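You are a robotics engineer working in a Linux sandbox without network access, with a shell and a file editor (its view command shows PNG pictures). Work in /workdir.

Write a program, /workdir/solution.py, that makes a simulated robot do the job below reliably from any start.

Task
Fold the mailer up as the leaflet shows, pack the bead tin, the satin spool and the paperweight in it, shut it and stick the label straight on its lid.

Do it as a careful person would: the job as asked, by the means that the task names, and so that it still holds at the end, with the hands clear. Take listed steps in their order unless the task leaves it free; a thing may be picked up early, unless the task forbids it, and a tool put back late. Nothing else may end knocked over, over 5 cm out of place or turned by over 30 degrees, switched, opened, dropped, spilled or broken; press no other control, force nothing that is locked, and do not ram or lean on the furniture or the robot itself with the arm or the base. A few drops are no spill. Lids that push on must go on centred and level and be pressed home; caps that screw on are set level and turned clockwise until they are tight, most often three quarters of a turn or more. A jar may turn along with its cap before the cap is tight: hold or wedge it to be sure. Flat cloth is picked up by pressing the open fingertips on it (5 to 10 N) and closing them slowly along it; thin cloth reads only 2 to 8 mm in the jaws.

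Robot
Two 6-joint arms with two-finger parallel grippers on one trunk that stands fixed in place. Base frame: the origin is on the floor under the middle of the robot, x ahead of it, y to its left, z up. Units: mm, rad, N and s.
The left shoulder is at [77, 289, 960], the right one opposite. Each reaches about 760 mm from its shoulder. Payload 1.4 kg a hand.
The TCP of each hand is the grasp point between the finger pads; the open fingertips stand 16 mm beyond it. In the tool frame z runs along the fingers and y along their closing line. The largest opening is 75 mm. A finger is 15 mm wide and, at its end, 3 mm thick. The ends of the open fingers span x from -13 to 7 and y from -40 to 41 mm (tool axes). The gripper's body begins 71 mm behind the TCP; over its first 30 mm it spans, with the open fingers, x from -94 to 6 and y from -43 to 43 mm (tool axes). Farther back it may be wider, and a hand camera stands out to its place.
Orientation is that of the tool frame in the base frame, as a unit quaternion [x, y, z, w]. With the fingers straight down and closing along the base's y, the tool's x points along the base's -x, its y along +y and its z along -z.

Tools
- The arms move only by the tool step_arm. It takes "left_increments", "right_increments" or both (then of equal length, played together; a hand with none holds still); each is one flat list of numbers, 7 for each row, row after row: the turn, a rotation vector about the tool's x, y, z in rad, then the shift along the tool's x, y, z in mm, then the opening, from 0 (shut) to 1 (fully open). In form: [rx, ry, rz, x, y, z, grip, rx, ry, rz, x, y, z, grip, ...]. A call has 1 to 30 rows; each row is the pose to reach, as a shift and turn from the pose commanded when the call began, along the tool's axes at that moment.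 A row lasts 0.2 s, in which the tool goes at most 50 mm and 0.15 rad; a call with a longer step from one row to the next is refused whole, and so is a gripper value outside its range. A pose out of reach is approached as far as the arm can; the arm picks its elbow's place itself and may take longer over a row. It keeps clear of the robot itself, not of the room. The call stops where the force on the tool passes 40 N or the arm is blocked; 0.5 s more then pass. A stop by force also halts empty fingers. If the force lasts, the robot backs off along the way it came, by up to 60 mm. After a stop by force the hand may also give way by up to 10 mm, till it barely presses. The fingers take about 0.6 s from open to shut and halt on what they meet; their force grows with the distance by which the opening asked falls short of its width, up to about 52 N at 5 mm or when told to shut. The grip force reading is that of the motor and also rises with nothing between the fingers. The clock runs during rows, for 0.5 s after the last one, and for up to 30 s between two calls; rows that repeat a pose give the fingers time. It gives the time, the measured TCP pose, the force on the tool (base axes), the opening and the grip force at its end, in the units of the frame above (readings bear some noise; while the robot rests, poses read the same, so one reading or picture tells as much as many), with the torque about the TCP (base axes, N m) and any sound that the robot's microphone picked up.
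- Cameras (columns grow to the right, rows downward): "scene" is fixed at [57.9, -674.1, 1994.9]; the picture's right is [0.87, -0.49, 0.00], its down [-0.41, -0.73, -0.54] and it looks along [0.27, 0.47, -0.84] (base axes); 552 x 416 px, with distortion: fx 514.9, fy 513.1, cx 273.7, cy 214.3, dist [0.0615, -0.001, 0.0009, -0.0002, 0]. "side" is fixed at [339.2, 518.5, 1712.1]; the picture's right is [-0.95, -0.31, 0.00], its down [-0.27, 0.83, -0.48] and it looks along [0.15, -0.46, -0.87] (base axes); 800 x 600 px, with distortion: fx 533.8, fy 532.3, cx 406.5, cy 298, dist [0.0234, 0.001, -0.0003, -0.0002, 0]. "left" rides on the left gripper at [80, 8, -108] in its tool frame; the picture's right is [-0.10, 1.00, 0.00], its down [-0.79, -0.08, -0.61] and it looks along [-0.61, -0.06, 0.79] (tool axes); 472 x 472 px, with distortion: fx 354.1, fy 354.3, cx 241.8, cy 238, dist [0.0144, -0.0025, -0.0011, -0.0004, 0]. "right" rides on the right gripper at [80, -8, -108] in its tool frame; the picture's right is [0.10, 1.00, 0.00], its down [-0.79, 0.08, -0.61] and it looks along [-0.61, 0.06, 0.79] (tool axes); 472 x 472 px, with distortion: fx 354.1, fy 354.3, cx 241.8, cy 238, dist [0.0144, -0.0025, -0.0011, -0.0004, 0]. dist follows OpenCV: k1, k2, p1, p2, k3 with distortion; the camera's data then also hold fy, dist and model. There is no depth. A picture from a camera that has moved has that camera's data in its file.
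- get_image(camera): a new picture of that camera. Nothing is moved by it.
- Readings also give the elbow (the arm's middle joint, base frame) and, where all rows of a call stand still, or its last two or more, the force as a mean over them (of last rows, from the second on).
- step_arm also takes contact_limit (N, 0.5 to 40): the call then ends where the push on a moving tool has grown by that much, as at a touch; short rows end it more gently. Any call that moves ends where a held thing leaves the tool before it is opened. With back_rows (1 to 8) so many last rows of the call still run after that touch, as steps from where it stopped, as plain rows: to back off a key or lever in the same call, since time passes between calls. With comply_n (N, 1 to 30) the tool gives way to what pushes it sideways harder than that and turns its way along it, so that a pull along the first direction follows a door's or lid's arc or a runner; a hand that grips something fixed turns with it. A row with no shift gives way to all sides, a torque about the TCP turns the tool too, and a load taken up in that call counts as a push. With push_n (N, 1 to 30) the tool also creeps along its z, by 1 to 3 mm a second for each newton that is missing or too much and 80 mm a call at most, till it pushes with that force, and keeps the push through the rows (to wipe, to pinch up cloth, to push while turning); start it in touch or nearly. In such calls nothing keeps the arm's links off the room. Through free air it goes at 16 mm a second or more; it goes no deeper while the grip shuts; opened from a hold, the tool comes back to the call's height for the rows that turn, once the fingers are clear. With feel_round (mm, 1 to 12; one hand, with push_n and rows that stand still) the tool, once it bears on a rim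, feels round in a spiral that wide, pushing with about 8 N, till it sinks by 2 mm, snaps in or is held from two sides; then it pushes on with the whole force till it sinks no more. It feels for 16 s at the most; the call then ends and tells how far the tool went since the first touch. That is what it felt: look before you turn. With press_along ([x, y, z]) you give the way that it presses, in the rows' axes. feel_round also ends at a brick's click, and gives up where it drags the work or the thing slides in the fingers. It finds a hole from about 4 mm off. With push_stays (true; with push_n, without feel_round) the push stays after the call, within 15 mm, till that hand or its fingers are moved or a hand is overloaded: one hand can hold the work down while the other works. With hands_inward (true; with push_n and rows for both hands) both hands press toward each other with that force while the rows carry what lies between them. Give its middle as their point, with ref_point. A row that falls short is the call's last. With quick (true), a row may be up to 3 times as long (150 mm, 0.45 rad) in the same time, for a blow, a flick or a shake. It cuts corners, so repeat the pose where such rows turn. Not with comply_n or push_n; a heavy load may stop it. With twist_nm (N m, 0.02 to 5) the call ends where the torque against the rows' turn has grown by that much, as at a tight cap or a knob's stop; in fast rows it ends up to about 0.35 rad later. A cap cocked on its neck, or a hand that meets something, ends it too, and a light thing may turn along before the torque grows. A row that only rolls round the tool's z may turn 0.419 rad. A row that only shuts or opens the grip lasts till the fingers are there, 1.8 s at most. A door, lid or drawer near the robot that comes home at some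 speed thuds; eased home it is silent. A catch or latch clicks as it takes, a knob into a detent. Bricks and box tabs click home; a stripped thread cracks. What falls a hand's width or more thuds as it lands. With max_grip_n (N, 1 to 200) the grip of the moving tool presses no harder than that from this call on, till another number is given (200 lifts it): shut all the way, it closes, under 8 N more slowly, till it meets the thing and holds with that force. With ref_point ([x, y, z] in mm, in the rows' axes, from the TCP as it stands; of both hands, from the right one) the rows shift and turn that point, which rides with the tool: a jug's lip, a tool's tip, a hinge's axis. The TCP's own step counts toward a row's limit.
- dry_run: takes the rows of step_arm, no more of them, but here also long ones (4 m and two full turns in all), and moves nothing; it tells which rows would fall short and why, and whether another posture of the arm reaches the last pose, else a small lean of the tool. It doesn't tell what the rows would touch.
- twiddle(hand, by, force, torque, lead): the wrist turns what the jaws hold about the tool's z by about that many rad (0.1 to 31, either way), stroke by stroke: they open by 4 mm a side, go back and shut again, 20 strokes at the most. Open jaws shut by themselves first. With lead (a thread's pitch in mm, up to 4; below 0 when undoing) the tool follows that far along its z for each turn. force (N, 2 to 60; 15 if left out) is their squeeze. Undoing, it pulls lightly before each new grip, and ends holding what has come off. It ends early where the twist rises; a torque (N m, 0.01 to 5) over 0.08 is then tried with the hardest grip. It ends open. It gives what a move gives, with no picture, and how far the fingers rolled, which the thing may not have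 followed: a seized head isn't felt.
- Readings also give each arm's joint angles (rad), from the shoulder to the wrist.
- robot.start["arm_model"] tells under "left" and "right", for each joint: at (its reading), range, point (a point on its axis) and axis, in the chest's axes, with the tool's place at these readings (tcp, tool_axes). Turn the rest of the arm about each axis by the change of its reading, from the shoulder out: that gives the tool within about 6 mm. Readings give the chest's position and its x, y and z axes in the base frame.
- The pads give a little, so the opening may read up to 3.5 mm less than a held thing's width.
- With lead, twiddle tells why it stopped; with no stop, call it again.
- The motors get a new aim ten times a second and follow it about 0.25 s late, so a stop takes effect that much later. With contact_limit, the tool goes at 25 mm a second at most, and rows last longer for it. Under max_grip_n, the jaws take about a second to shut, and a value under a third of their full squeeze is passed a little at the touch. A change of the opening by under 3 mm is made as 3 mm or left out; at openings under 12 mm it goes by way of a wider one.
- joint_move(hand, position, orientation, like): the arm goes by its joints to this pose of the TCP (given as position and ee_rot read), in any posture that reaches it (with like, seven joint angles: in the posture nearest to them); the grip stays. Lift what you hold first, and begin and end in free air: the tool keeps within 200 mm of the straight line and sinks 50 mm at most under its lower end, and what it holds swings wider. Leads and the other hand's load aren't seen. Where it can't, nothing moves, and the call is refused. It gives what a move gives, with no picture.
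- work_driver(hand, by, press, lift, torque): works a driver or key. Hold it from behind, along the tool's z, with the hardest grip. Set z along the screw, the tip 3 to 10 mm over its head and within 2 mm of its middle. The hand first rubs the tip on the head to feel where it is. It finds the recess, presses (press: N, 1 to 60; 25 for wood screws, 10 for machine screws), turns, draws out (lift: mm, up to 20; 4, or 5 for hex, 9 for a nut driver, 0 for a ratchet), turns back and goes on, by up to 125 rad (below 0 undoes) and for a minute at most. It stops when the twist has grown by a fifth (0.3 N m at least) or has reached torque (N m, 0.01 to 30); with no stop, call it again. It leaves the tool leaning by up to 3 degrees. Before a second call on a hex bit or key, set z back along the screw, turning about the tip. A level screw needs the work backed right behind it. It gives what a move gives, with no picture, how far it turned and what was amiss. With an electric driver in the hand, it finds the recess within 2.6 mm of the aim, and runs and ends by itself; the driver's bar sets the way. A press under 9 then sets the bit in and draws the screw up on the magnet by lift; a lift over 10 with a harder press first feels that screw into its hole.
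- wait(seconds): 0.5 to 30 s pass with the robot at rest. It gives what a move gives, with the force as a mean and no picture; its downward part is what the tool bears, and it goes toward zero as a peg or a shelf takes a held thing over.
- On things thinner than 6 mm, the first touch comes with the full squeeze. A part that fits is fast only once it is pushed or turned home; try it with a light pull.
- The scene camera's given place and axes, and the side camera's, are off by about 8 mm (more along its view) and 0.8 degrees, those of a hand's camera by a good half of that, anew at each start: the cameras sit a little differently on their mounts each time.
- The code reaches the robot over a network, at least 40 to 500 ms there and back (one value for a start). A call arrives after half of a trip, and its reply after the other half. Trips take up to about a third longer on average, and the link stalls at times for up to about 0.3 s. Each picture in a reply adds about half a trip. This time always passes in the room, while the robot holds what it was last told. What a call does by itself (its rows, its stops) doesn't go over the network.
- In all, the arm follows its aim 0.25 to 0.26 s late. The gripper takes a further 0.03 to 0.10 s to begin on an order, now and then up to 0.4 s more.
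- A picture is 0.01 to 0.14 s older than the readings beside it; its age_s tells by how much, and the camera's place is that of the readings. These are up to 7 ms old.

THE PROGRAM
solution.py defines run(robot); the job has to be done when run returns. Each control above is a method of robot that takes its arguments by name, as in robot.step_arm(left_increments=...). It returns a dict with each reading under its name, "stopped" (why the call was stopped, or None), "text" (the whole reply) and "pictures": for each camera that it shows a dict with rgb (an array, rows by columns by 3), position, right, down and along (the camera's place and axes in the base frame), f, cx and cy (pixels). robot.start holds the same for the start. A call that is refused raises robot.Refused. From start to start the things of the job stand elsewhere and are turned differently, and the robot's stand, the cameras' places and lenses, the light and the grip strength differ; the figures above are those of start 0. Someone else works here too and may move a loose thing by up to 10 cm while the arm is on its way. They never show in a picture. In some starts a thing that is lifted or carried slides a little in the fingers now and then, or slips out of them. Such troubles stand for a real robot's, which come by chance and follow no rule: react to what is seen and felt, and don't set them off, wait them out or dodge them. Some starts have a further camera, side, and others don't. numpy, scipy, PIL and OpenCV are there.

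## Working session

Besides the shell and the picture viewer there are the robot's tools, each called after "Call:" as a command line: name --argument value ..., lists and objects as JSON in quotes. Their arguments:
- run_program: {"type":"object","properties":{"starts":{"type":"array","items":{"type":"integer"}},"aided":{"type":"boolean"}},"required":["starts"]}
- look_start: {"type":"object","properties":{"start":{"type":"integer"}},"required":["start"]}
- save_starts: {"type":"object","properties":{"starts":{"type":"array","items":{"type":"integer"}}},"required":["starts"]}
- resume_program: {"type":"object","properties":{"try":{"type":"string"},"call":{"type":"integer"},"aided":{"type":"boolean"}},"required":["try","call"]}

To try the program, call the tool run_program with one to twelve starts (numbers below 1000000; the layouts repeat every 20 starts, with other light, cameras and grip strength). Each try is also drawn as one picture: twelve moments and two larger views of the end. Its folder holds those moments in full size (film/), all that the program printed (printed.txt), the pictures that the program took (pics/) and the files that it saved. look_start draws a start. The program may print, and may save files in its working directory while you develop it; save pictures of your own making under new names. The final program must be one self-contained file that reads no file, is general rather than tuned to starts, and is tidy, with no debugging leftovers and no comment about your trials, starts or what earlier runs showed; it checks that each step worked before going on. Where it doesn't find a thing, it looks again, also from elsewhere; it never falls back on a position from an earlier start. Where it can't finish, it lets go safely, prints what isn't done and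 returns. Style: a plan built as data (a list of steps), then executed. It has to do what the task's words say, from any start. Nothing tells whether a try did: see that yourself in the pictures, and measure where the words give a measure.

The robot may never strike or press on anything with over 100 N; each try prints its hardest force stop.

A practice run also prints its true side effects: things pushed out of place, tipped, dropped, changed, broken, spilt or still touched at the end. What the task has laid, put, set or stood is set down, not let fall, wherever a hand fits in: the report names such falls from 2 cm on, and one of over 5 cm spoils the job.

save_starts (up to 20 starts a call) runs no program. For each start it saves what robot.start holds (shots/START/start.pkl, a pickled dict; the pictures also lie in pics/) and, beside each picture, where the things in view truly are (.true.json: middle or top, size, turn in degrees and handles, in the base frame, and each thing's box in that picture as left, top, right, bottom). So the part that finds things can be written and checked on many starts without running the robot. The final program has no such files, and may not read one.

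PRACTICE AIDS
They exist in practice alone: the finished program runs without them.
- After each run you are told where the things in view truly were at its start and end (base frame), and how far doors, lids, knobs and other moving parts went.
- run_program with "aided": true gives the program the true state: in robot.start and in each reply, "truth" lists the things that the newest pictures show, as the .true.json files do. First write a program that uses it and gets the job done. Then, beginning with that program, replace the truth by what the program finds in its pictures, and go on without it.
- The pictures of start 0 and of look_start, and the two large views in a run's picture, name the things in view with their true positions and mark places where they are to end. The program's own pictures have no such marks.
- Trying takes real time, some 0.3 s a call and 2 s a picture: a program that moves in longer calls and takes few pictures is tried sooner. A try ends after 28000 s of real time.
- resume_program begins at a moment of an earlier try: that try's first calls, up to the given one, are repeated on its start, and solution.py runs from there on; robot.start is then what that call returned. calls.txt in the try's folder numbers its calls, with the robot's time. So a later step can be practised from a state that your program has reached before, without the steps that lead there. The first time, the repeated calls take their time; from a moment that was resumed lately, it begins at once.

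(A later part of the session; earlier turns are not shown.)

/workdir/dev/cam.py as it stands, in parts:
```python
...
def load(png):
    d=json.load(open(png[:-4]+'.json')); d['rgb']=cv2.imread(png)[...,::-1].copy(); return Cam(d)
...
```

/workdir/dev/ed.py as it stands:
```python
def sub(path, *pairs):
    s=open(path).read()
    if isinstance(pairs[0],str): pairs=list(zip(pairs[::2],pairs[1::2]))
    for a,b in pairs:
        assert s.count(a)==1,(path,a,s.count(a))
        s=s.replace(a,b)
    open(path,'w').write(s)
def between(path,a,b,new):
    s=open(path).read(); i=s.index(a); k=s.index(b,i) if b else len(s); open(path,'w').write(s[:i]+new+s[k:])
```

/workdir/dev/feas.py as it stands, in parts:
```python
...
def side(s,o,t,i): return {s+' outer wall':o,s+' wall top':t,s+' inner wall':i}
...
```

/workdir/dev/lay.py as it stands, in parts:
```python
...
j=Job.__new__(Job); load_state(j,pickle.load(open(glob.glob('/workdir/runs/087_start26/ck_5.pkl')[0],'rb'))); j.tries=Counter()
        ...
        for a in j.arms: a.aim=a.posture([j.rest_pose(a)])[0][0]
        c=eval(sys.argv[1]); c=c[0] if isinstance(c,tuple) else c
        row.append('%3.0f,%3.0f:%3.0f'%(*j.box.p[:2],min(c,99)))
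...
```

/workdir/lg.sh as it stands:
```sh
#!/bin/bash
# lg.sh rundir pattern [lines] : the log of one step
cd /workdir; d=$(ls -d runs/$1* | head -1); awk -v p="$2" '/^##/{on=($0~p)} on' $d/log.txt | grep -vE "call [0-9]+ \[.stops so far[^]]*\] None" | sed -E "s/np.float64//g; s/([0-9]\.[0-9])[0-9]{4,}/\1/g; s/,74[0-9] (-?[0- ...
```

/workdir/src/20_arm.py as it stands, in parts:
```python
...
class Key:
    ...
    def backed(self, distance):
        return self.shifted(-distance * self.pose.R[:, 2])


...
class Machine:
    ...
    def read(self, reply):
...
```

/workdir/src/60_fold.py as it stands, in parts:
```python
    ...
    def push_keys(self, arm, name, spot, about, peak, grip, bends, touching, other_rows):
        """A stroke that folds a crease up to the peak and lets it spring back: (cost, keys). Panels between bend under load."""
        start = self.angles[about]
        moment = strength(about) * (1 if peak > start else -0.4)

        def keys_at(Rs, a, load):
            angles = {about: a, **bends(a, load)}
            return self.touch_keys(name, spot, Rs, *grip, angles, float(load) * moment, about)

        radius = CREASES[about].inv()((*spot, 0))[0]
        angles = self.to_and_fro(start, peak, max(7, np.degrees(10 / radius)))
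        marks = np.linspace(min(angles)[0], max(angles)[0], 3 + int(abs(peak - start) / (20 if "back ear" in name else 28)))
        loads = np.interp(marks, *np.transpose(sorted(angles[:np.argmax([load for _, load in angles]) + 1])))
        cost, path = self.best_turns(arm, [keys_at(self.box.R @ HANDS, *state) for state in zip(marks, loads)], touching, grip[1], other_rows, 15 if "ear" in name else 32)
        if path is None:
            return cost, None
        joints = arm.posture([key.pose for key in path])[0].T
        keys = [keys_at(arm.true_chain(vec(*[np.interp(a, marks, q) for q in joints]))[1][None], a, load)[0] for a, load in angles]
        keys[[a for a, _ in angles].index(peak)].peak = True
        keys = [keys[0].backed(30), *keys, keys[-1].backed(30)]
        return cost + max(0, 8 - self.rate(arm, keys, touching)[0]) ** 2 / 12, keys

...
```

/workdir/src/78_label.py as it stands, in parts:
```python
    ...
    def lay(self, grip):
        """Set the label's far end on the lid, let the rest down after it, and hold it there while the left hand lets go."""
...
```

```bash
cd /workdir && python3 - <<'P'
import json,glob
for f in glob.glob('shots/4/pics/*side.true.json')+glob.glob('shots/4/pics/*scene.true.json'):
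    for t in json.load(open(f))['things']:
        if 'mailer' not in t['name']: print({k:v for k,v in t.items() if k!='box'})
    break
P
grep -n -i "feeder" src/*.py | cut -c1-240; ls runs/093_start44/ | head -30; ls runs/093_start44/film
```

```text
{'name': 'bead tin', 'centre': [391.0, -178.0, 758.0], 'size': [48.0, 48.0, 18.0], 'yaw': -76.0, 'tilt': 0, 'foot_top_z': [749.0, 768.0]}
{'name': 'satin spool', 'centre': [303.0, -190.0, 758.0], 'size': [50.0, 50.0, 18.0], 'yaw': -76.0, 'tilt': 0, 'foot_top_z': [749.0, 768.0]}
{'name': 'paperweight', 'centre': [475.0, -152.0, 758.0], 'size': [48.0, 48.0, 18.0], 'yaw': -70.0, 'tilt': 0, 'foot_top_z': [749.0, 768.0]}
{'name': 'label', 'centre': [368.0, 478.0, 815.0], 'size': [60.0, 90.0, 0.0], 'yaw': -97.0, 'tilt': 0, 'foot_top_z': [814.0, 816.0]}
{'name': 'order picking board', 'centre': [389.0, -173.0, 745.0], 'size': [120.0, 260.0, 9.0], 'yaw': -76.0, 'tilt': 0, 'foot_top_z': [740.0, 750.0]}
src/34_find.py:5:BOARD, ITEM, FEEDER = 9.0, 18.0, 75.0       # heights
src/34_find.py:13:         "feeder": lambda red, blue, light: np.minimum(-light - 0.7, blue) / 0.2,
src/45_look.py:111:        self.find_feeder(cameras)
src/45_look.py:133:    def find_feeder(self, cameras):
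src/45_look.py:134:        """Find the label's feeder, and look at the label from above."""
src/45_look.py:136:        score, feeder = spot(cameras, "feeder", TABLE + FEEDER / 2, closed(square), range(-45, 45, 10), 20,
src/45_look.py:138:        LOG('  feeder', round(score, 2), feeder.p)
src/45_look.py:139:        self.things["feeder"] = block(flat(*feeder.p[:2], feeder.yaw), 80, 80, FEEDER + 1)
src/45_look.py:140:        near, mount = flat(feeder.p[0] - 25, feeder.p[1], 0, TABLE + FEEDER), arm.true_mount()
src/45_look.py:146:        self.things["feeder"] = block(self.items["label"] * Pose((39, 0, -FEEDER)), 62, 62, FEEDER + 1)
src/78_label.py:13:        return self.best_key(options, ["feeder"])[::2]
src/78_label.py:16:        """Pinch the label's free end and lift it off its feeder. Tells where the fingertips hold it."""
src/78_label.py:17:        self.find_feeder(self.cameras)
calls.txt
ck_1.pkl
ck_10.pkl
ck_11.pkl
ck_12.pkl
ck_13.pkl
ck_14.pkl
ck_15.pkl
ck_16.pkl
ck_17.pkl
ck_18.pkl
ck_19.pkl
ck_2.pkl
ck_3.pkl
ck_4.pkl
ck_5.pkl
ck_6.pkl
ck_7.pkl
ck_8.pkl
ck_9.pkl
film
film.png
log.txt
look_01.pkl
look_02.pkl
look_03.pkl
look_04.pkl
look_05.pkl
look_06.pkl
look_07.pkl
00_0s.png
01_48s.png
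02_113s.png
03_167s.png
04_261s.png
05_395s.png
06_581s.png
07_718s.png
08_851s.png
09_959s.png
10_1099s.png
11_1156s.png
```

```bash
cd /workdir && ls runs/093_start44/pics | tail -8; python3 - <<'P'
import cv2,glob,numpy as np
fs=sorted(glob.glob('runs/093_start44/pics/*_side.png'))
print(fs[-1])
a=cv2.imread(fs[-1]); cv2.imwrite('/tmp/a.png',cv2.resize(a[100:560,0:620],None,fx=1.6,fy=1.6,interpolation=cv2.INTER_CUBIC))
P
```

```text
446_left.json
446_left.png
447_right.json
447_right.png
448_scene.json
448_scene.png
449_side.json
449_side.png
runs/093_start44/pics/449_side.png
```

View /tmp/a.png

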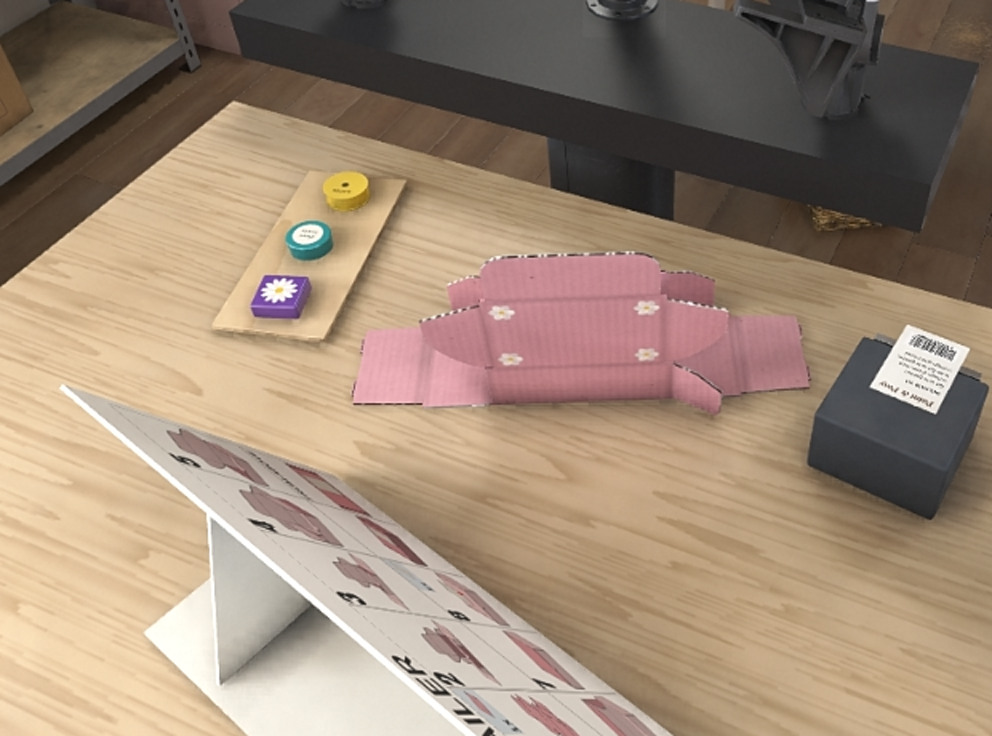

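```bash
cd /workdir && export OMP_NUM_THREADS=1 OPENBLAS_NUM_THREADS=1
python3 - <<'P'
exec(open('dev/ed.py').read())
sub('src/60_fold.py','keys = [keys[0].backed(30), *keys, keys[-1].backed(30)]','keys = [keys[0].backed(18 if "ear" in name else 30), *keys, keys[-1].backed(30)]',
 'max(7, np.degrees(10 / radius))','max(7, np.degrees(8 / radius))')
P
cat > dev/var.py <<'P'
import sys
V=sys.argv.pop(1)
src=open('/workdir/dev/lay.py').read()
src=src[:src.index("        c=eval(sys.argv[1])")]+'''        cs=[min(99,j.push_keys(j.left,"left back ear",spot,"left back ear",peak,G,lambda a,l:{},["left back ear"],[])[0]) for spot,peak,G in eval(V)]
        row.append('%3.0f,%3.0f:'%tuple(j.box.p[:2])+' '.join('%2.0f'%c for c in cs))
    print('%2d'%N,' | '.join(row),flush=True)
'''
exec(src)
P
A='fw=88 bw=82 Lfe=-7 Lbe=-24 Rfe=-19 Rbe=87'
V='[((67,127),88,(0,0)),((82,128),88,(0,0)),((95,128),88,(0,0)),((82,128),88,(72,-1)),((82,128),88,(72,1)),((95,128),88,(72,-1))]'
PL='[(385,20,-5),(385,20,12),(400,40,25),(400,40,40)]'
python3 dev/var.py "$V" x "$A" "$PL" 'range(0,10)' > /tmp/o1 2>&1 &
python3 dev/var.py "$V" x "$A" "$PL" 'range(10,20)' > /tmp/o2 2>&1; wait; cat /tmp/o1 /tmp/o2
```

```text
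 0 385, 50:47 27  3 11 53  4 | 385, 60:52 22  7 24  8 14 | 400, 40:13 11 20 18  7  5 | 400, 40:15 16  5 19 10  3
 1 365,110:19 37  2 99 14  4 | 415,120:12 99  3 25 36  7 | 360,110:37 31 15 47 74 17 | 400,130:83 73 99 50 41 16
 2 395,150:99 99  3  7 33  1 | 385,140: 8  4  3  6 10  1 | 400,130: 8  4  3  6 16  1 | 390,130:12  6  3  7 14  1
 3 385,100:48 99  3 99 99  2 | 385,100:10 11  4 13  9  2 | 400,110:40 99  7 11 14  2 | 400,100:16 36  5  8 13  1
 4 385,150:99 99  3 13 36  7 | 385,160:22 99 14 28 68 14 | 400,170:99 73 28 43 22 14 | 400,180:99 91 28 42 21  8
 5 385, 50:32 37  3 14 39 12 | 385, 50:30  9  7 23 11 15 | 400, 60:55 42 18 43 11 15 | 400, 50:80 23  7 30 25 17
 6 385, 20:67 40  6  7 55  3 | 385, 20:50 17 13 18  7  6 | 400, 40:42 40 13 43  7 16 | 400, 40:38 46  8 16 10  9
 7 385,110:27 99  2  6 41  1 | 385,110: 8  4  2  5  9  1 | 400,100: 8  4  2  4 13  1 | 400, 60:10  3  3  4 10  1
 8 385,130:47 99  2  6 13  1 | 385,130: 9  4  2  4 10  1 | 400,110: 8  4  2  4 14  1 | 400, 90:10  4  3  4 13  1
 9 325,210:37 38  7 29 33  4 | 355,250:99 99 40 27 42  7 | 400,250:99 99 35 25 41  8 | 400,250:97 49  8  4 20  1
10 385, 30:30 99  2  3 13  1 | 385, 30:11  4  3 12 61  5 | 400, 40:20 14  5 31 15 17 | 400, 30:31 20  8 45 23 20
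11 385, 70:31 99  4 13 44  6 | 385, 70:19 19  5 36 62 14 | 400, 60:17  8  6 32 11  9 | 390, 40:14 22 11  9 14  4
12 375,110:47 99  3 99 99  8 | 405,110:15  7  3 30 99 15 | 390,100:16 23 17 56 13 15 | 400,100:28 28 22 31 30  7
13 385,120:47 99  3  6 15  1 | 375,120:37 14  3  6  9  1 | 400,130:31 99  4  6 16  1 | 400,130:24  5  3  4 14  1
14 365,100:57 40  4 25 52 26 | 375,110:58 65 29 44 91 14 | 400,120:74 70 99 47 49 16 | 400,120:99 71 28 44 14 15
15 385, 10:61 27  3 23 66  8 | 385, 20:58 37 14 47 11 15 | 400, 20:52 40 19 41 19  8 | 400, 40:99 59  6 14 24  3
16 365, 10:67 17  3 13 21  5 | 405, 10:17  6  3 41 60 15 | 440,  0: 9  4  2 35 16 10 | 400, 10:63 40 15 99 25 14
17 385, 80:47 99  2 99 21  1 | 385, 80:10  4  3 15 22  5 | 400, 50: 8  4  3  4  7  1 | 400, 40:10  5  3  9 10  3
18 385, 30:30 37  2  6 20  2 | 385, 30: 9  6  3  9  7  5 | 400, 40:31 18  6 55  7  4 | 400, 40:22 53  6 17 10  3
19 385,200:99 99  3  8 32  2 | 385,200:47 18  3 11 66 10 | 400,200:18 11  5 33 13  7 | 390,190:22 15 11  8 29  2
```

```bash
cd /workdir && export OMP_NUM_THREADS=1 OPENBLAS_NUM_THREADS=1
A='fw=88 bw=82 Lfe=-7 Lbe=-24 Rfe=-19 Rbe=87'
V='[((90,127),88,(0,0)),((93,124),88,(0,0)),((93,127),88,(0,0)),((97,123),88,(0,0))]'
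PL='[(385,20,-15),(385,20,-5),(385,20,8)]'
python3 dev/var.py "$V" x "$A" "$PL" '[0,1,4,5,6,9]' > /tmp/o1 2>&1 &
python3 dev/var.py "$V" x "$A" "$PL" '[12,14,15,16,19]' > /tmp/o2 2>&1; wait; cat /tmp/o1 /tmp/o2
E='detail(j.left,*j.push_keys(j.left,"left back ear",(93,127),"left back ear",88,(0,0),lambda a,l:{},["left back ear"],[]),["left back ear"])'
python3 dev/lay.py "$E" "$A" '[(385,20,-5)]' '[4]' | cut -c1-220
```

```text
 0 385, 60: 9  7  6  5 | 385, 50:10  9  3  4 | 385, 60: 9  9  7  8
 1 395,120: 8  8  5  6 | 365,110: 6  5  3  4 | 375,110: 6  5  4  4
 4 385,140: 8  8  6  6 | 385,150: 9  7  3  4 | 385,150:10  9  5 12
 5 385, 50: 6  5  4  4 | 385, 50:17 10  4  5 | 385, 50: 7  7  6  6
 6 385, 20: 8  7  5 99 | 385, 20:11 10  5  6 | 385, 20: 7  8  5  9
 9 365,210:39 27 10 12 | 325,210:35 35  7 12 | 345,250:58 80 48 40
12 385,110:99  5 99  4 | 375,110: 9  9  3  4 | 405,120: 9  9  4 10
14 375,100: 6  5  5  4 | 365,100:99 99  5  5 | 365,110:24 26 23 21
15 385,  0: 6  5  5 99 | 385, 10:12 99  3  5 | 385,  0: 6  5  3  5
16 395, 20: 8  8  6  9 | 365, 10: 6  5  3  4 | 405, 10: 5  5  3  4
19 385,200: 9  9  6  9 | 385,200: 5  5  4  4 | 385,200:99 99  3  4
[-35] [ 95. 125.  46.] z [-0.  -0.8 -0.6] x [-1. -0.  0.] at [0. 0. 0.] 0 0.14 [-0.2  1.3  0.8  1.4  0.7 -0.4] [(28, 'left lid wing'), (36, 'feeder'), (58, 'back wall')]
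[-35] [ 95. 111.  35.] z [-0.  -0.8 -0.6] x [-1. -0.  0.] at [  6.   6. -13.] 40 0.23 [-0.1  1.3  0.9  1.3  0.7 -0.3] [(14, 'left lid wing'), (37, 'feeder'), (48, 'back wall')]
[-24] [ 86. 119.  36.] z [ 0.  -0.8 -0.6] x [-1. -0.  0.] at [  6.   1. -11.] 25 0.24 [-0.2  1.2  0.9  1.3  0.7 -0.3] [(21, 'left lid wing'), (32, 'feeder'), (49, 'back wall')]
[-13] [ 78. 124.  37.] z [ 0.  -0.8 -0.6] x [-1. -0.  0.] at [  6.   0. -11.] 16 0.25 [-0.2  1.2  1.   1.3  0.7 -0.4] [(26, 'left lid wing'), (30, 'feeder'), (48, 'left outer wall')]
[-1] [ 69. 127.  38.] z [ 0.  -0.8 -0.6] x [-1. -0.  0.] at [ 6. -2. -9.] 8 0.27 [-0.2  1.2  1.1  1.3  0.7 -0.4] [(29, 'feeder'), (29, 'left lid wing'), (46, 'left outer wall')]
[10] [ 60. 128.  40.] z [-0.  -0.8 -0.6] x [-1. -0.  0.] at [ 6. -4. -4.] 2 0.3 [-0.2  1.1  1.2  1.2  0.7 -0.4] [(30, 'feeder'), (30, 'left lid wing'), (46, 'left outer wall')]
[21] [ 51. 127.  41.] z [-0.  -0.8 -0.6] x [-1. -0.  0.] at [ 6. -3. -2.] 2 0.33 [-0.2  1.1  1.2  1.2  0.7 -0.4] [(29, 'left lid wing'), (30, 'feeder'), (47, 'left outer wall')]
[32] [ 43. 124.  42.] z [-0.  -0.8 -0.6] x [-1. -0.  0.] at [ 6. -3. -0.] 2 0.36 [-0.2  1.   1.3  1.2  0.7 -0.4] [(27, 'left lid wing'), (30, 'feeder'), (48, 'left outer wall')]
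[43] [ 36. 120.  43.] z [ 0.1 -0.7 -0.7] x [-1.  -0.1 -0.1] at [ 6. -3. -1.] 2 0.68 [-0.2  0.9  1.6  0.8  0.7 -0.3] [(23, 'left lid wing'), (38, 'feeder'), (48, 'back wall')]
[54] [ 29. 115.  44.] z [ 0.3 -0.7 -0.6] x [-0.9 -0.1 -0.3] at [ 6. -3. -1.] 2 0.64 [-0.2  0.7  1.9  0.4  0.7 -0.2] [(24, 'left lid wing'), (43, 'feeder'), (47, 'back wall')]
[66] [ 24. 108.  45.] z [ 0.3 -0.8 -0.5] x [-0.9 -0.2 -0.3] at [ 6. -3.  0.] 1 0.46 [-0.3  0.7  2.   0.4  0.5 -0.2] [(29, 'feeder'), (33, 'left lid wing'), (46, 'left inner wall')]
[77] [20. 99. 45.] z [ 0.3 -0.8 -0.4] x [-0.9 -0.2 -0.3] at [ 6. -3.  0.] 1 0.38 [-0.3  0.8  2.   0.3  0.4 -0.2] [(23, 'feeder'), (32, 'left lid wing'), (40, 'left inner wall')]
[88] [18. 90. 46.] z [ 0.3 -0.8 -0.4] x [-0.9 -0.2 -0.3] at [ 6. -3.  0.] 1 0.39 [-0.2  0.7  2.1  0.2  0.4 -0.2] [(25, 'left lid wing'), (28, 'feeder'), (33, 'left front ear')]
[77] [20. 99. 45.] z [ 0.3 -0.8 -0.4] x [-0.9 -0.2 -0.3] at [ 6. -3.  0.] 1 0.38 [-0.3  0.8  2.   0.3  0.4 -0.2] [(23, 'feeder'), (32, 'left lid wing'), (40, 'left inner wall')]
[66] [ 23. 107.  45.] z [ 0.3 -0.8 -0.5] x [-0.9 -0.2 -0.3] at [ 6. -3.  0.] 1 0.45 [-0.3  0.8  2.   0.4  0.5 -0.2] [(28, 'feeder'), (33, 'left lid wing'), (45, 'left inner wall')]
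[56] [ 29. 114.  44.] z [ 0.3 -0.7 -0.6] x [-0.9 -0.1 -0.3] at [ 6. -3. -1.] 2 0.62 [-0.2  0.7  1.9  0.4  0.7 -0.2] [(25, 'left lid wing'), (42, 'feeder'), (47, 'back wall')]
[45] [ 35. 120.  43.] z [ 0.2 -0.7 -0.7] x [-1.  -0.1 -0.2] at [ 6. -3. -1.] 2 0.68 [-0.2  0.8  1.7  0.8  0.7 -0.3] [(23, 'left lid wing'), (38, 'feeder'), (47, 'back wall')]
[34] [ 42. 124.  42.] z [-0.  -0.8 -0.6] x [-1. -0.  0.] at [ 6. -3. -0.] 2 0.37 [-0.2  1.   1.3  1.2  0.7 -0.4] [(26, 'left lid wing'), (31, 'feeder'), (49, 'left outer wall')]
[34] [ 42. 147.  61.] z [-0.  -0.8 -0.6] x [-1. -0.  0.] at [0. 0. 0.] 0 0.23 [-0.2  1.   1.2  1.3  0.7 -0.5] [(20, 'feeder'), (42, 'left lid wing'), (68, 'left inner wall')]
 4 385,150:  3
```

```bash
cd /workdir && W=250 ./lg.sh 093_start31 'roll the left side' 42; W=200 ./lg.sh 093_start48 'crease the left side' 24
```

```text
## roll the left side 0 call 594
 pin right [-56.3 -29.5 43.5] 22 [0. -0.9 -0.5] [0. 0.5 -0.9] twist 0.0 (26, 'other arm')
 stroke ['left inner wall', 'left wall top', 'left outer wall', 'left front ear', 'left back ear'] ((7.6), 4) ((7.6), 'joints') [(8, 'joints', 4), (7, 'front wall', 5), (0, 'tuck', 3), (-100, 'reach', 0), (-100, 'reach', 1), (-100, 'reach', 2)]
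 option [380. 60.] -20 8.4
 best_key 0.0 left [-56.2 -0. 42. ] [0. 1. 0. 1. -0. 0.1 0.1 0. -1. ]
 shift [380. 60.] -20 drag 0
599 pinched l at[-55.9 0.6 41.4] err[0. 1.3 0.5] felt[-0.2 -0.1 0.2] op2.6 | M396,77,742 -10 t1 
600 dragged l at[-69.4 -1.8 40.7] err[-0.7 2.4 -0.1] felt[0.4 -0.3 -0.3] op2.6 | M379,67 -20 
 state fw=88 bw=88 Lfe=87 Lbe=85 Lwt=-3 Liw=35 Rfe=90 Rbe=90 Row=90 Rwt=90 Riw=90
 pin right [-55.7 -29.5 43.5] 22 [0. -0.9 -0.5] [0. 0.5 -0.9] twist 0.0 (24, 'other arm')
 stroke ['left inner wall', 'left wall top', 'left outer wall', 'left front ear', 'left back ear'] ((7.6), 4) ((7.6), 'feeder') [(8, 'feeder', 4), (7, 'joints', 1), (7, 'joints', 2), (6, 'front wall', 5), (1, 'tuck', 3), (-6, 'tuck', 0)]
612 pin r at[-53.8 -25.3 46.1] err[2. 4.2 2.5] felt[-0.2 -0.7 -7.4] op2.6 | M381,67,742 -20 t1 
614 [2, 11] l at[-11.7 219.3 8.2] err[1.3 3.5 4.3] felt[-0.1 -0.6 -0.8] op13.5 | M381,67,742 -20 t1 
618 [44, 27] l at[-18.1 150.7 85.3] err[4.4 1.2 0.3] felt[-0.9 -1.5 -0.5] op32.3 | M381,67,743 -21 t1 Low=38.0 Lwt=51.8 Liw=10.2
622 [91, 34] l at[-30.4 70.9 77.4] err[-3.6 -6. -2.1] felt[-0.4 -0.2 -2. ] op62.7 | M381,68,743 -20 t2 Low=90.3 fw=88.9 Lbe=89.9 Lwt=59.0 Liw=12.2
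626 [91, 66] l at[-25.2 68.8 35.5] err[-6.7 0.8 -1.4] felt[1.7 -2.4 -3.6] op44.6 | M381,68,742 -21 t1 Lwt=99.5 Liw=31.1
629 [91, 86] l at[-24.2 80.2 31.2] err[-3.1 -0.9 3.3] felt[3. -1.4 -5.6] op16.5 | M381,67,742 -21 t1 Lwt=78.1 Liw=89.5
 call 630 ['stopped in row 6 (right hand): the force on the tool passed its limit at 40 N (the readings are from after the stop); the commanded pose is now the measured one'] stopped in row 6 (right hand): the force on the tool passed its limit at 40
!! roll the left side the arm stopped short: stopped in row 6 (right hand): the force on the tool passed its limit at 40 N (the readings are from after the stop); the commanded pose is now the measured one
 resync [0.8 1.5 -0.1]
 state fw=89 bw=87 Lfe=87 Lbe=85 Low=50 Lwt=56 Liw=57 Rfe=90 Rbe=90 Row=90 Rwt=90 Riw=90
## roll the left side 1 call 642
 pin right [-55. -29.5 43.6] 22 [0. -0.9 -0.5] [0. 0.5 -0.9] twist 0.0 (16, 'other arm')
 stroke ['left inner wall', 'left wall top', 'left outer wall', 'left front ear', 'left back ear'] ((15.4), 8) ((17.6), 'front wall') [(18, 'front wall', 8), (15, 'tuck', 1), (11, 'front wall', 2), (9, 'front wall', 4), (7, 'tuck', 7), (4, 'front wal
 option [380. 60.] -20 0.5
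646 pin r at[-50.6 -25.3 49.4] err[4.5 4.2 5.8] felt[-0.3 0.4 -9.3] | M389,89 -18 Liw=57.0
648 [43, 57] l at[-10.6 98.9 54.9] err[-0.6 1.4 0.1] felt[0.7 -0.5 -0.4] op71.6 | M388,89 -19 Low=50.4 Lbe=85.6 Lwt=55.8
652 [91, 54] l at[-10.3 50.2 60.1] err[-5. -27.2 9.9] felt[3.9 1. -7. ] op57.4 | M374,50,745 -19 t2 Low=56.4 Lbe=115.6 Lfe=115.8 Lwt=-1.9 Liw=120.1
656 [91, 86] l at[4. 37.8 51.6] err[9.1 -58.9 30.1] felt[10.4 -1.6 -21.7] op57.8 | M381,40 -23 Low=63.7 bw=91.2 fw=90.8 Lbe=161.3 Lfe=159.2 Lwt=-0.6 Liw=117.9
657 pinch l at[4.4 38.7 51.5] err[9.5 -58. 30. ] felt[9.7 -0.1 -19.9] op57.8 | M381,40 -23 Lbe=159.3 Lfe=157.1
 eased 6.2
660 pinch l at[11.9 50.6 50. ] err[17. -46.1 28.5] felt[6.7 4.6 -15.1] op60.1 | M387,49 -24 Low=61.5 fw=89.0 Lbe=135.7 Lfe=133.3 Lwt=9.9 Liw=108.3
 eased 7.0
663 pinch l at[11.8 50.9 50.3] err[16.9 -45.9 28.8] felt[6.9 4.5 -15.2] op60.1 | M387,49 -24 Lbe=128.4 Lfe=128.6
 eased 6.9
 call 666 ['left hand out of reach, approached as far as the arm can: row 2 (row 2: the arm would meet the other arm; short by 7.0 mm and 0.0 rad)'] None
!! roll the left side the arm stopped short: out of reach
 call 667 ['left hand out of reach, approached as far as the arm can: row 2 (row 2: the arm would meet the other arm; short by 16.0 mm and 0.052 rad)'] None
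!! back the arm stopped short: out of reach
 call 668 ['right hand out of reach, approached as far as the arm can: row 1 (row 1: the arm would meet the other arm; short by 33.0 mm and 0.087 rad)'] None
!! back the arm stopped short: out of reach
 call 669 ['left hand out of reach, approached as far as the arm can: row 1 (row 1: the arm would meet the other arm; short by 19.0 mm and 0.052 rad)'] None
## crease the left side 0 call 623
 pin right [15. -40. 5.7] 0 [-0.8 0. -0.6] [0.6 -0. -0.8] twist 0.35 (3, 'right inner wall')
 pin right [-15. -40. 4.1] 0 [0. -1. -0.2] [0.2 0.2 -1. ] twist 0.52 (3, 'front wall')
 stroke ['left inner wall'] ((-0.4), 0) ((1.4), 'left lid wing') [(4, 'left lid wing', 1), (1, 'left lid wing', 0), (-3, 'stand', 2)]
 option [401.6 123. ] 20 16.5
 pin right [15. -40. 4.1] 0 [0. -1. -0.2] [0.2 0.2 -1. ] twist 0.93 (14, 'front wall')
 stroke ['left inner wall'] ((6.1), 2) ((6.1), 'left lid wing') [(6, 'left lid wing', 2), (4, 'left lid wing', 1), (1, 'left lid wing', 0)]
 option [380. 60.] -20 9.8
 best_key 0.0 left [-55.9 -0. 42.1] [0. 1. 0. 1. -0. 0. 0. 0. -1.]
 shift [380. 60.] -20 drag 0
628 pinched l at[-54.6 0.4 42.1] err[0.2 1.3 0.9] felt[-0.3 -0.2 0.6] op2.7 | M392,97 21 
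629 dragged l at[-83.5 -14.3 42.1] err[0.9 2.8 0.9] felt[-0.1 -0.4 0. ] op2.7 | M370,36 -18 
 state fw=87 bw=88 Lfe=88 Lbe=85 Rfe=90 Rbe=90 Row=90 Rwt=90 Riw=90
 pin right [15. -40. 4.1] 0 [0. -1. -0.2] [0.2 0.2 -1. ] twist 0.93 (14, 'front wall')
 stroke ['left inner wall'] ((6.2), 2) ((6.2), 'left lid wing') [(6, 'left lid wing', 2), (4, 'left lid wing', 1), (2, 'left lid wing', 0)]
640 pin r at[12.6 -36.7 6.6] err[-2.4 3.3 2.5] felt[0.6 -0.1 -17.5] | M370,36 -18 
642 caught l at[-12.6 206.6 22.5] err[-0.6 2.8 -1.2] felt[0.1 -7.4 0. ] op24.6 | M370,36 -18 Low=2.8 Lwt=6.2 Liw=5.9
643 [35] l at[-12.5 201.9 35.9] err[-0.5 4.8 -1.1] felt[0.3 -6.3 -1.2] op24.6 | M370,36 -18 Lwt=11.8 Liw=11.6
646 [77] l at[-14. 160.6 60. ] err[-5.3 -13.3 -2.9] felt[0.2 0.3 0.3] op24.2 | M370,36 -18 Low=0.8 Lwt=-0.8 Liw=-0.8
647 off | M370,36 -18 
 state fw=87 bw=88 Lfe=88 Lbe=85 Rfe=90 Rbe=90 Row=90 Rwt=90 Riw=90
## crease the left side 1 call 656
 pin right [15. -40. 4.1] 0 [0. -1. -0.2] [0.2 0.2 -1. ] twist 0.93 (14, 'front wall')
 stroke ['left inner wall'] ((6.0), 2) ((6.0), 'left lid wing') [(6, 'left lid wing', 2), (3, 'left lid wing', 1), (1, 'left lid wing', 0)]
```

```bash
cd /workdir && grep -nE "^(646|612|648|649|650|651) |look 3[0-9] " runs/093_start31/log.txt | cut -c1-220 | head -20; grep -E "^\s*(63[0-9]|64[0-9])\b" runs/093_start31/calls.txt | cut -c1-200 | head -24; grep -h " pin [lr] at" runs/09[0-3]*/log.txt | grep -E "at\[ ?-[456][0-9]\." | grep -oE "op[0-9.]+" | sort | uniq -c
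```

```text
337:612 pin r at[-53.8 -25.3 46.1] err[2. 4.2 2.5] felt[-0.2 -0.7 -7.4] op2.6 | M381,67,742 -20 t1 
352:646 pin r at[-50.6 -25.3 49.4] err[4.5 4.2 5.8] felt[-0.3 0.4 -9.3] op0.0 | M389,89,742 -18 t0 Liw=57.0
353:648 [43, 57] l at[-10.6 98.9 54.9] err[-0.6 1.4 0.1] felt[0.7 -0.5 -0.4] op71.6 | M388,89,741 -19 t0 Low=50.4 Lbe=85.6 Lwt=55.8
388:  look 30 call 696 box [393.3   2.6] -20 cpu 324 31:04
406:  look 31 call 732 box [391.3   4.2] -20 cpu 328 32:54
429:  look 32 call 767 box [391.2   6.1] -20 cpu 335 34:55
453:  look 33 call 809 box [391.2   7.1] -20 cpu 340 36:56
630 1657.1 s step_arm
631 1658.7 s step_arm
632 1660.5 s step_arm
633 1661.3 s joint_move
634 1664.7 s step_arm
635 1666.4 s step_arm
636 1668.2 s step_arm
637 1671.8 s step_arm
638 1673.0 s wait
639 1673.1 s get_image
640 1673.2 s get_image
641 1673.3 s get_image
642 1673.4 s get_image
643 1682.3 s step_arm
644 1683.7 s step_arm
645 1686.1 s step_arm
646 1687.5 s step_arm
647 1691.1 s step_arm
648 1693.6 s step_arm
649 1695.4 s step_arm
      1 op0.0
      1 op2.3
     11 op2.4
     22 op2.5
     38 op2.6
     27 op2.7
```

```bash
cd /workdir && for d in runs/093*; do echo $d $(grep -E "look [0-9]+ call" $d/log.txt | sed -n '1p;$p' | awk '{print $2,$4,$(NF-1),$NF}'); done; nproc; cat dev/mock.py | head -60; cat src/45_look.py
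```

```text
runs/093_start31 1 83 9 56:48 33 809 340 36:56
runs/093_start34 1 85 11 56:10 18 373 217 17:32
runs/093_start38 1 84 9 55:52 41 875 357 36:28
runs/093_start41 1 88 9 56:24 53 1187 537 50:26
runs/093_start43 1 85 9 56:33 42 946 411 41:44
runs/093_start44 1 88 11 56:15 19 400 257 20:52
runs/093_start46 1 85 10 56:56 52 1089 523 46:46
runs/093_start48 1 84 9 55:45 34 744 363 33:20
runs/093_start49 1 78 9 56:13 52 1055 463 42:55
runs/093_start50 1 88 9 56:42 42 889 396 37:23
runs/093_start55 1 82 14 57:23 41 890 357 39:30
runs/093_start59 1 88 9 56:25 20 417 290 22:04
2
# dry check of solution.py against a kinematic stand-in: python3 dev/mock.py [start]
import sys,pickle,os,shutil
MD=os.environ.get('MD','/tmp/mock'); os.makedirs(MD,exist_ok=True); os.chdir(MD)
for f in os.listdir('.'): os.remove(f)
exec(compile(open('/workdir/solution.py').read(),'solution.py','exec'))
class Mock:
    class Refused(Exception): pass
    def __init__(s,n):
        s.start=pickle.load(open(f'/workdir/shots/{n%20}/start.pkl','rb')); s.t=0
        s.arms=[Arm(s.start,k) for k in ('left','right')]
        if RESUME:
            j=Job.__new__(Job); load_state(j,pickle.loads(zlib.decompress(base64.b64decode(RESUME)))); s.arms=j.arms
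        s.start.update(s.reply(),pictures=s.start['pictures'])
    def reply(s):
        r=dict(t=s.t,stopped=None,text='',pictures={})
        for a in s.arms:
            q=np.zeros(7); q[a.joints]=a.q; p,R,_,_=a.chain(a.q)
            r.update({a.name+'_position':p,a.name+'_ee_rot':Rotation.from_matrix(R).as_quat(),a.name+'_joint angles':q,a.name+'_opening':a.grip*75,a.name+'_contact_force':[0,0,0],a.name+'_finger_force':0})
        return r
    def step_arm(s,**k):
        for a in s.arms:
            rows=k.get(a.name+'_increments')
            if rows is None: continue
            base=a.sent; rows=np.reshape(rows,(-1,7))
            for r in rows:
                T=base*Pose(r[3:6],exp_rot(r[:3]))
                def f(q):
                    p,R,_,_=a.chain(q); return np.r_[(p-T.p)/200,log_rot(R@T.R.T)]
                q0=a.qc if hasattr(a,'qc') else a.q
                a.qc=least_squares(f,q0).x; a.drift=np.clip(a.drift+(a.qc-q0)/.004,-1,1)
            a.q=a.qc-a.drift*STICTION; a.sent=T; a.grip=rows[-1,6]
        s.t+=.2*max(len(v)/7 for n,v in k.items() if n.endswith("increments"))+.5
        return s.reply()
    def wait(s,seconds): s.t+=seconds; return s.reply()
    def get_image(s,camera): return dict(text='',pictures={camera:s.start['pictures'][camera]})
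MOCK=True
Arm.pose=property(lambda a:a.goal)
import json,glob
N=int(sys.argv[1]) if len(sys.argv)>1 else 14
T={}
for f in glob.glob(f'/workdir/shots/{N%20}/pics/*.true.json'):
    for t in json.load(open(f))['things']: T[t['name']]=t
def mock_set_up(j):
    def f():
        m=T['mailer']; j.box=flat(*m['centre'][:2],m['yaw']+90); fe,b=LAYOUTS[N%20]
        j.edge=flat(j.box.p[0]-165,0,0); foot=flat(j.box(FLAT_EDGES[0])[:,0].max()+25,j.box.p[1],0)
        j.things={'leaflet':Slab(foot * Pose(R=turn(Y, -66)), [(-20, 260), (340, 260), (340, -260), (-20, -260)], -100, 4),'board':block(flat(*b),133,63,10),'feeder':block(flat(*fe),62,62,76)}
        for n in ITEMS: j.note_item(n,flat(*T[n]['centre'][:2],T[n]['yaw']))
        j.items['label']=flat(*fe,815)*Pose((-39,0,0)); j.done.add('set up')
    return 0,f
PLAN[0]=PLAN[0]._replace(way=mock_set_up)
Job.view=lambda j,n:Camera(j.robot.start['pictures'][n])
Job.find_items=Job.find_feeder=lambda j,c:None
spot=lambda *a:(1,None)
Job.see_item=lambda j,n,near:near
_reply=Mock.reply
def reply(s):
    r=_reply(s)
    if s.arms[1].grip==0: r['right_opening']=48
    return r

    # ------------------------------------------------------------ looking

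    def rest_pose(self, arm):
        """Where a hand waits, and its camera sees the whole mailer from its own side, from as far off as its reach allows."""
        y = 40 * round(self.box.p[1] / 40)
        if (arm.name, y) not in self.rests:
            poses, costs, target = [], [], vec(385, y, TABLE + 50)
            for bearing, rise, distance, roll in product(range(110, 146, 5), range(38, 51, 3), range(380, 501, 15), (-10, 0, 10)):
                ray = -turn(Z, arm.side * bearing) @ vec(cosd(rise), 0, sind(rise))
                R = turn(ray, roll) @ hand(arm.side * bearing + 180, 64 - rise, arm.side * bearing + 180)
                poses.append(Pose(target - distance * ray - R @ arm.true_mount().p, R))
                costs.append(((bearing - 120) / 10) ** 2 + ((rise - 46) / 4) ** 2 + (roll / 12) ** 2 - distance / 20)
            self.rests[arm.name, y] = poses[np.argmin(np.where(arm.posture(poses)[1] > 0.1, costs, np.inf))]
        return self.rests[arm.name, y]

    def resting(self, arm):
        return np.linalg.norm(arm.goal.p - self.rest_pose(arm).p) < 12

    def view(self, name):
        """A picture with its camera's true place."""
        camera, arm = self.picture(name), getattr(self, name, None)
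        camera.pose = arm.pose * arm.true_mount() if arm else self.fixed.get(name, camera.pose)
        hide_robot(camera, self.arms)
        if self.woods.get(name) is None:
            self.woods[name] = camera.wood(80)
        if self.woods[name] is None:
            camera.free[:] = 0
        else:
            camera.balance(self.woods[name])
        return camera

    def views(self):
        for arm in self.arms:
            if not self.resting(arm):
                self.leave(arm)
        self.settle()
        return [self.view(name) for name in ("left", "right", *self.fixed)]

    def aside(self, arm, wide):
        return arm.sweep(Pose((300, arm.side * wide, 960), hand(arm.side * 10)), OPENING)

    def find_blank(self):
        """Take the hands aside, and find the flat blank and, by it, the fixed cameras."""
        names, self.fixed = [name for name in self.robot.start["pictures"] if name not in ("left", "right")], {}
        for wide in (430, 520, 330):
            self.play({arm: self.aside(arm, wide) for arm in self.arms})
            cameras = [self.view(name) for name in names]
            half = [point for cut in CUTS for point in cut]
            score, self.box = spot(cameras, "mailer", TABLE, np.array(half + [(x, -y) for x, y in half[::-1]]), range(-60, 61, 2), 20,
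                                   lambda grid: grid[..., 0] > 150)
            for name, camera in zip(names, cameras):
                share, placed, _ = place_camera(camera, self.box, [np.zeros(6)], (14, 8, 5, 3), (0.015, 8))
                LOG(' blank', name, round(score, 2), round(share, 2), self.box.p, round(self.box.yaw))
                if share > 0.4:
                    self.fixed[name] = placed.pose
            if self.fixed:
                return cameras
        raise Failed("the mailer is not to be seen")

    def view_poses(self, arm, count):
        """Joint readings from which a hand sees the blank well, as unlike each other as its reach allows."""
        rng = np.random.default_rng(0)
        poses = []
        for _ in range(600):
            R = hand(rng.uniform(-110, 110)) @ turn(Y, rng.uniform(-5, 35)) @ turn(X, rng.uniform(-25, 25))
            target = self.box((rng.uniform(-20, 90), rng.uniform(-60, 60), 0))
            pose = Pose(target - R @ (unit(vec(-0.4, 0, 0.92)) * rng.uniform(230, 300) + vec(80, 0, -124)), R)
            if pose.p[2] > 835 and pose.p[0] > 270 and self.box.inv()(pose.p)[0] < 150:
                poses.append(pose)
        q, room = arm.posture(poses)
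        q = q[room > 0.12]
        scaled = q * vec(2, 2, 1.5, 2, 2, 1)
        chosen = [int(np.argmin(np.abs(q[:, 5]) + np.abs(q[:, 4] - 1.57)))]
        while len(chosen) < min(count, len(q)):
            chosen.append(int(np.linalg.norm(scaled[:, None] - scaled[chosen], axis=2).min(axis=1).argmax()))
        return q[sorted(chosen, key=lambda i: q[i, 5])]

    def calibrate(self, arm):
        """Look at the blank from many postures, last from the hand's place of rest, and fit the arm's errors to that."""
        views, seeds = [], [vec(a, b, 0, 0, 0, 0) for a in (0, -2, 2) for b in (0, -2, 2)]
        arm.errors = ARM_PRIOR[0].copy()
        for q in [*self.view_poses(arm, 9), None]:
            self.play({arm: arm.sweep(self.rest_pose(arm)) if q is None else arm.sweep_joints(q)})
            self.settle()
            camera = self.picture(arm.name).at(arm.pose * arm.true_mount())
            share, placed, edges = place_camera(camera, self.box, seeds, (30 if len(views) < 3 else 14, 14, 8, 5, 4))
            if share > 0.62:
                views.append((arm.q, arm.drift, placed, edges))
                fit_arm(arm, views, self.box)
        misfit = fit_arm(arm, views, self.box, finger_ends([v[2] for v in views], arm.true_mount())) if len(views) > 5 else np.inf
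        LOG(arm.name, len(views), round(misfit, 2), (arm.errors - ARM_PRIOR[0]) / ARM_PRIOR[1])
        if misfit > 2.5:
            raise Failed(f"the {arm.name} hand's pictures of the blank do not fit together")

    def on_table(self, grid):
        return (self.edge.inv()(grid)[..., 0] > 10) & (self.things["leaflet"].distance(grid) > 10) & (grid[..., 0] < self.things["leaflet"].pose.p[0] + 40)

    def survey(self, cameras):
        """Find the table's edge and what stands round the mailer."""
        blank = self.box(FLAT_EDGES[0])[:, 0]
        self.edge = spot(cameras, "table", TABLE, np.array([(30, 260), (0, 260), (0, -260), (30, -260)]), range(-12, 13, 2), 30,
                         lambda grid: (np.abs(grid[..., 0] - blank.min() + 35) < 50) & (np.abs(grid[..., 1] - self.box.p[1]) < 40))[1]
        foot = spot(cameras, "leaflet", TABLE, np.array([(60, 205), (0, 205), (0, -205), (60, -205)]), range(-12, 13, 2), 30,
                    lambda grid: (grid[..., 0] > blank.max()) & (np.abs(grid[..., 1] - self.box.p[1]) < 130))[1]
        self.things = {"leaflet": Slab(foot * Pose(R=turn(Y, -66)), [(-20, 260), (340, 260), (340, -260), (-20, -260)], -100, 4)}
        self.find_items(cameras)
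        row = np.array([self.items[name].p for name in ITEMS])
        along = np.linalg.svd(row - row.mean(axis=0))[2][0]
        self.things["board"] = block(flat(*row.mean(axis=0)[:2], np.degrees(np.arctan2(along[1], along[0]))), 133, 63, BOARD + 1)
        self.find_feeder(cameras)
        LOG(' survey edge', self.edge.p, round(self.edge.yaw), 'foot', foot.p, round(foot.yaw), 'board', self.things["board"].pose.p, round(self.things["board"].pose.yaw))

    def find_items(self, cameras):
        """Find each thing to pack: near where it was, or else near the others, or else wherever the right hand reaches."""
        for name in (name for name in ITEMS if name not in self.done):
            places = [(self.items[name].p, 140)] if name in self.items else [(pose.p, 240) for pose in self.items.values()]
            for near, within in places + [(self.right.points[0] * vec(1, 1, 0) + TABLE * Z, 650)]:
                score, pose = spot(cameras, name, TABLE + 22, closed(26 * np.array(ROUND)), [0], 14,
                                   lambda grid: self.on_table(grid) & (np.linalg.norm(grid - near, axis=2) < within))
                LOG('  item', name, round(score, 2), solid_error(name, pose))
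                if score > 0.08:
                    self.note_item(name, pose)
                    break
            if name not in self.items:
                raise Failed(f"the {name} is not to be seen")

    def note_item(self, name, pose):
        on_board = "board" not in self.things or self.things["board"].distance(vec(*pose.p[:2], TABLE)) < 0
        self.items[name] = flat(*pose.p[:2], pose.yaw, TABLE + ITEM + BOARD * on_board)
        self.things[name] = Slab(flat(*pose.p[:2], 0), 29 * np.array(ROUND[::3]), -50, ITEM + BOARD)

    def find_feeder(self, cameras):
        """Find the label's feeder, and look at the label from above."""
        arm, square = self.left, 62 * np.array([(1, 1), (1, -1), (-1, -1), (-1, 1)])
        score, feeder = spot(cameras, "feeder", TABLE + FEEDER / 2, closed(square), range(-45, 45, 10), 20,
                             lambda grid: self.on_table(grid) & (self.edge.inv()(grid)[..., 0] > 50))
        LOG('  feeder', round(score, 2), feeder.p)
        self.things["feeder"] = block(flat(*feeder.p[:2], feeder.yaw), 80, 80, FEEDER + 1)
        near, mount = flat(feeder.p[0] - 25, feeder.p[1], 0, TABLE + FEEDER), arm.true_mount()
        Rs = [hand(yaw) @ turn(Y, lean) for lean in (0, 10, -10, 20, -20) for yaw in (0, 25, -25, 50)]
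        poses = [Pose(near.p - R @ (mount.p + 270 * unit(vec(-0.34, 0, 0.94))), R) for R in Rs]
        self.travel(arm, poses[np.argmax(np.minimum(arm.posture(poses)[1], 0.15))], OPENING)
        self.settle()
        self.items["label"] = find_solid(self.view(arm.name), "label", LABEL, 0, near, range(-60, 61, 5))
        self.things["feeder"] = block(self.items["label"] * Pose((39, 0, -FEEDER)), 62, 62, FEEDER + 1)

    def set_up(self):
        def measure():
            cameras = self.find_blank()
            for arm in self.arms:
                self.calibrate(arm)
                if arm is self.left:
                    self.play({arm: self.aside(arm, 480)})
            self.play({self.left: self.left.sweep(self.rest_pose(self.left))})
            for name, camera in zip([name for name in self.robot.start["pictures"] if name not in ("left", "right")], cameras):
                camera.pose = self.fixed.get(name, camera.pose)
            self.survey(cameras + self.views())
            self.done.add("set up")

        return 0, measure

    def backdrop(self, camera):
        """Where a picture shows the leaflet, or what lies beyond the table's edge."""
        grid = camera.on_level(np.mgrid[:camera.lit.shape[0]:8, :camera.lit.shape[1]:8][::-1].reshape(2, -1).T, TABLE)
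        return cv2.resize(np.uint8(~self.on_table(grid)).reshape(-(-camera.lit.shape[0] // 8), -1), camera.lit.shape[::-1])

    def estimate(self, cameras):
        """See where the mailer is and how its creases stand, starting from what should have become of it."""
        sights, box, angles = [Sight(camera, self.backdrop(camera)) for camera in cameras], self.box, self.angles
        if "floor" in self.stirred:
            box = seek_place(sights, box, angles, 16)
        angles = seek_angles(sights, box, angles, self.stirred | {"back wall"}, 2)
        for _ in range(3):
            box, angles = refine(sights, seek_place(sights, box, angles, 8), angles)
            angles, before = seek_angles(sights, box, angles, HINGES, 8), angles
            if angles == before:
                break
        self.box, self.angles = box, {**angles, "floor": 0.0}
        for side in (side for side in SIDES if angles[side + " outer wall"] > 80):
            self.angles.update({name: 90.0 for name in HINGES if side in name and ("wall" in name or "ear" in name and angles[name] > 45)})

    def look(self):
        self.cameras = self.views()
        self.estimate(self.cameras)
        self.stirred = set()
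```

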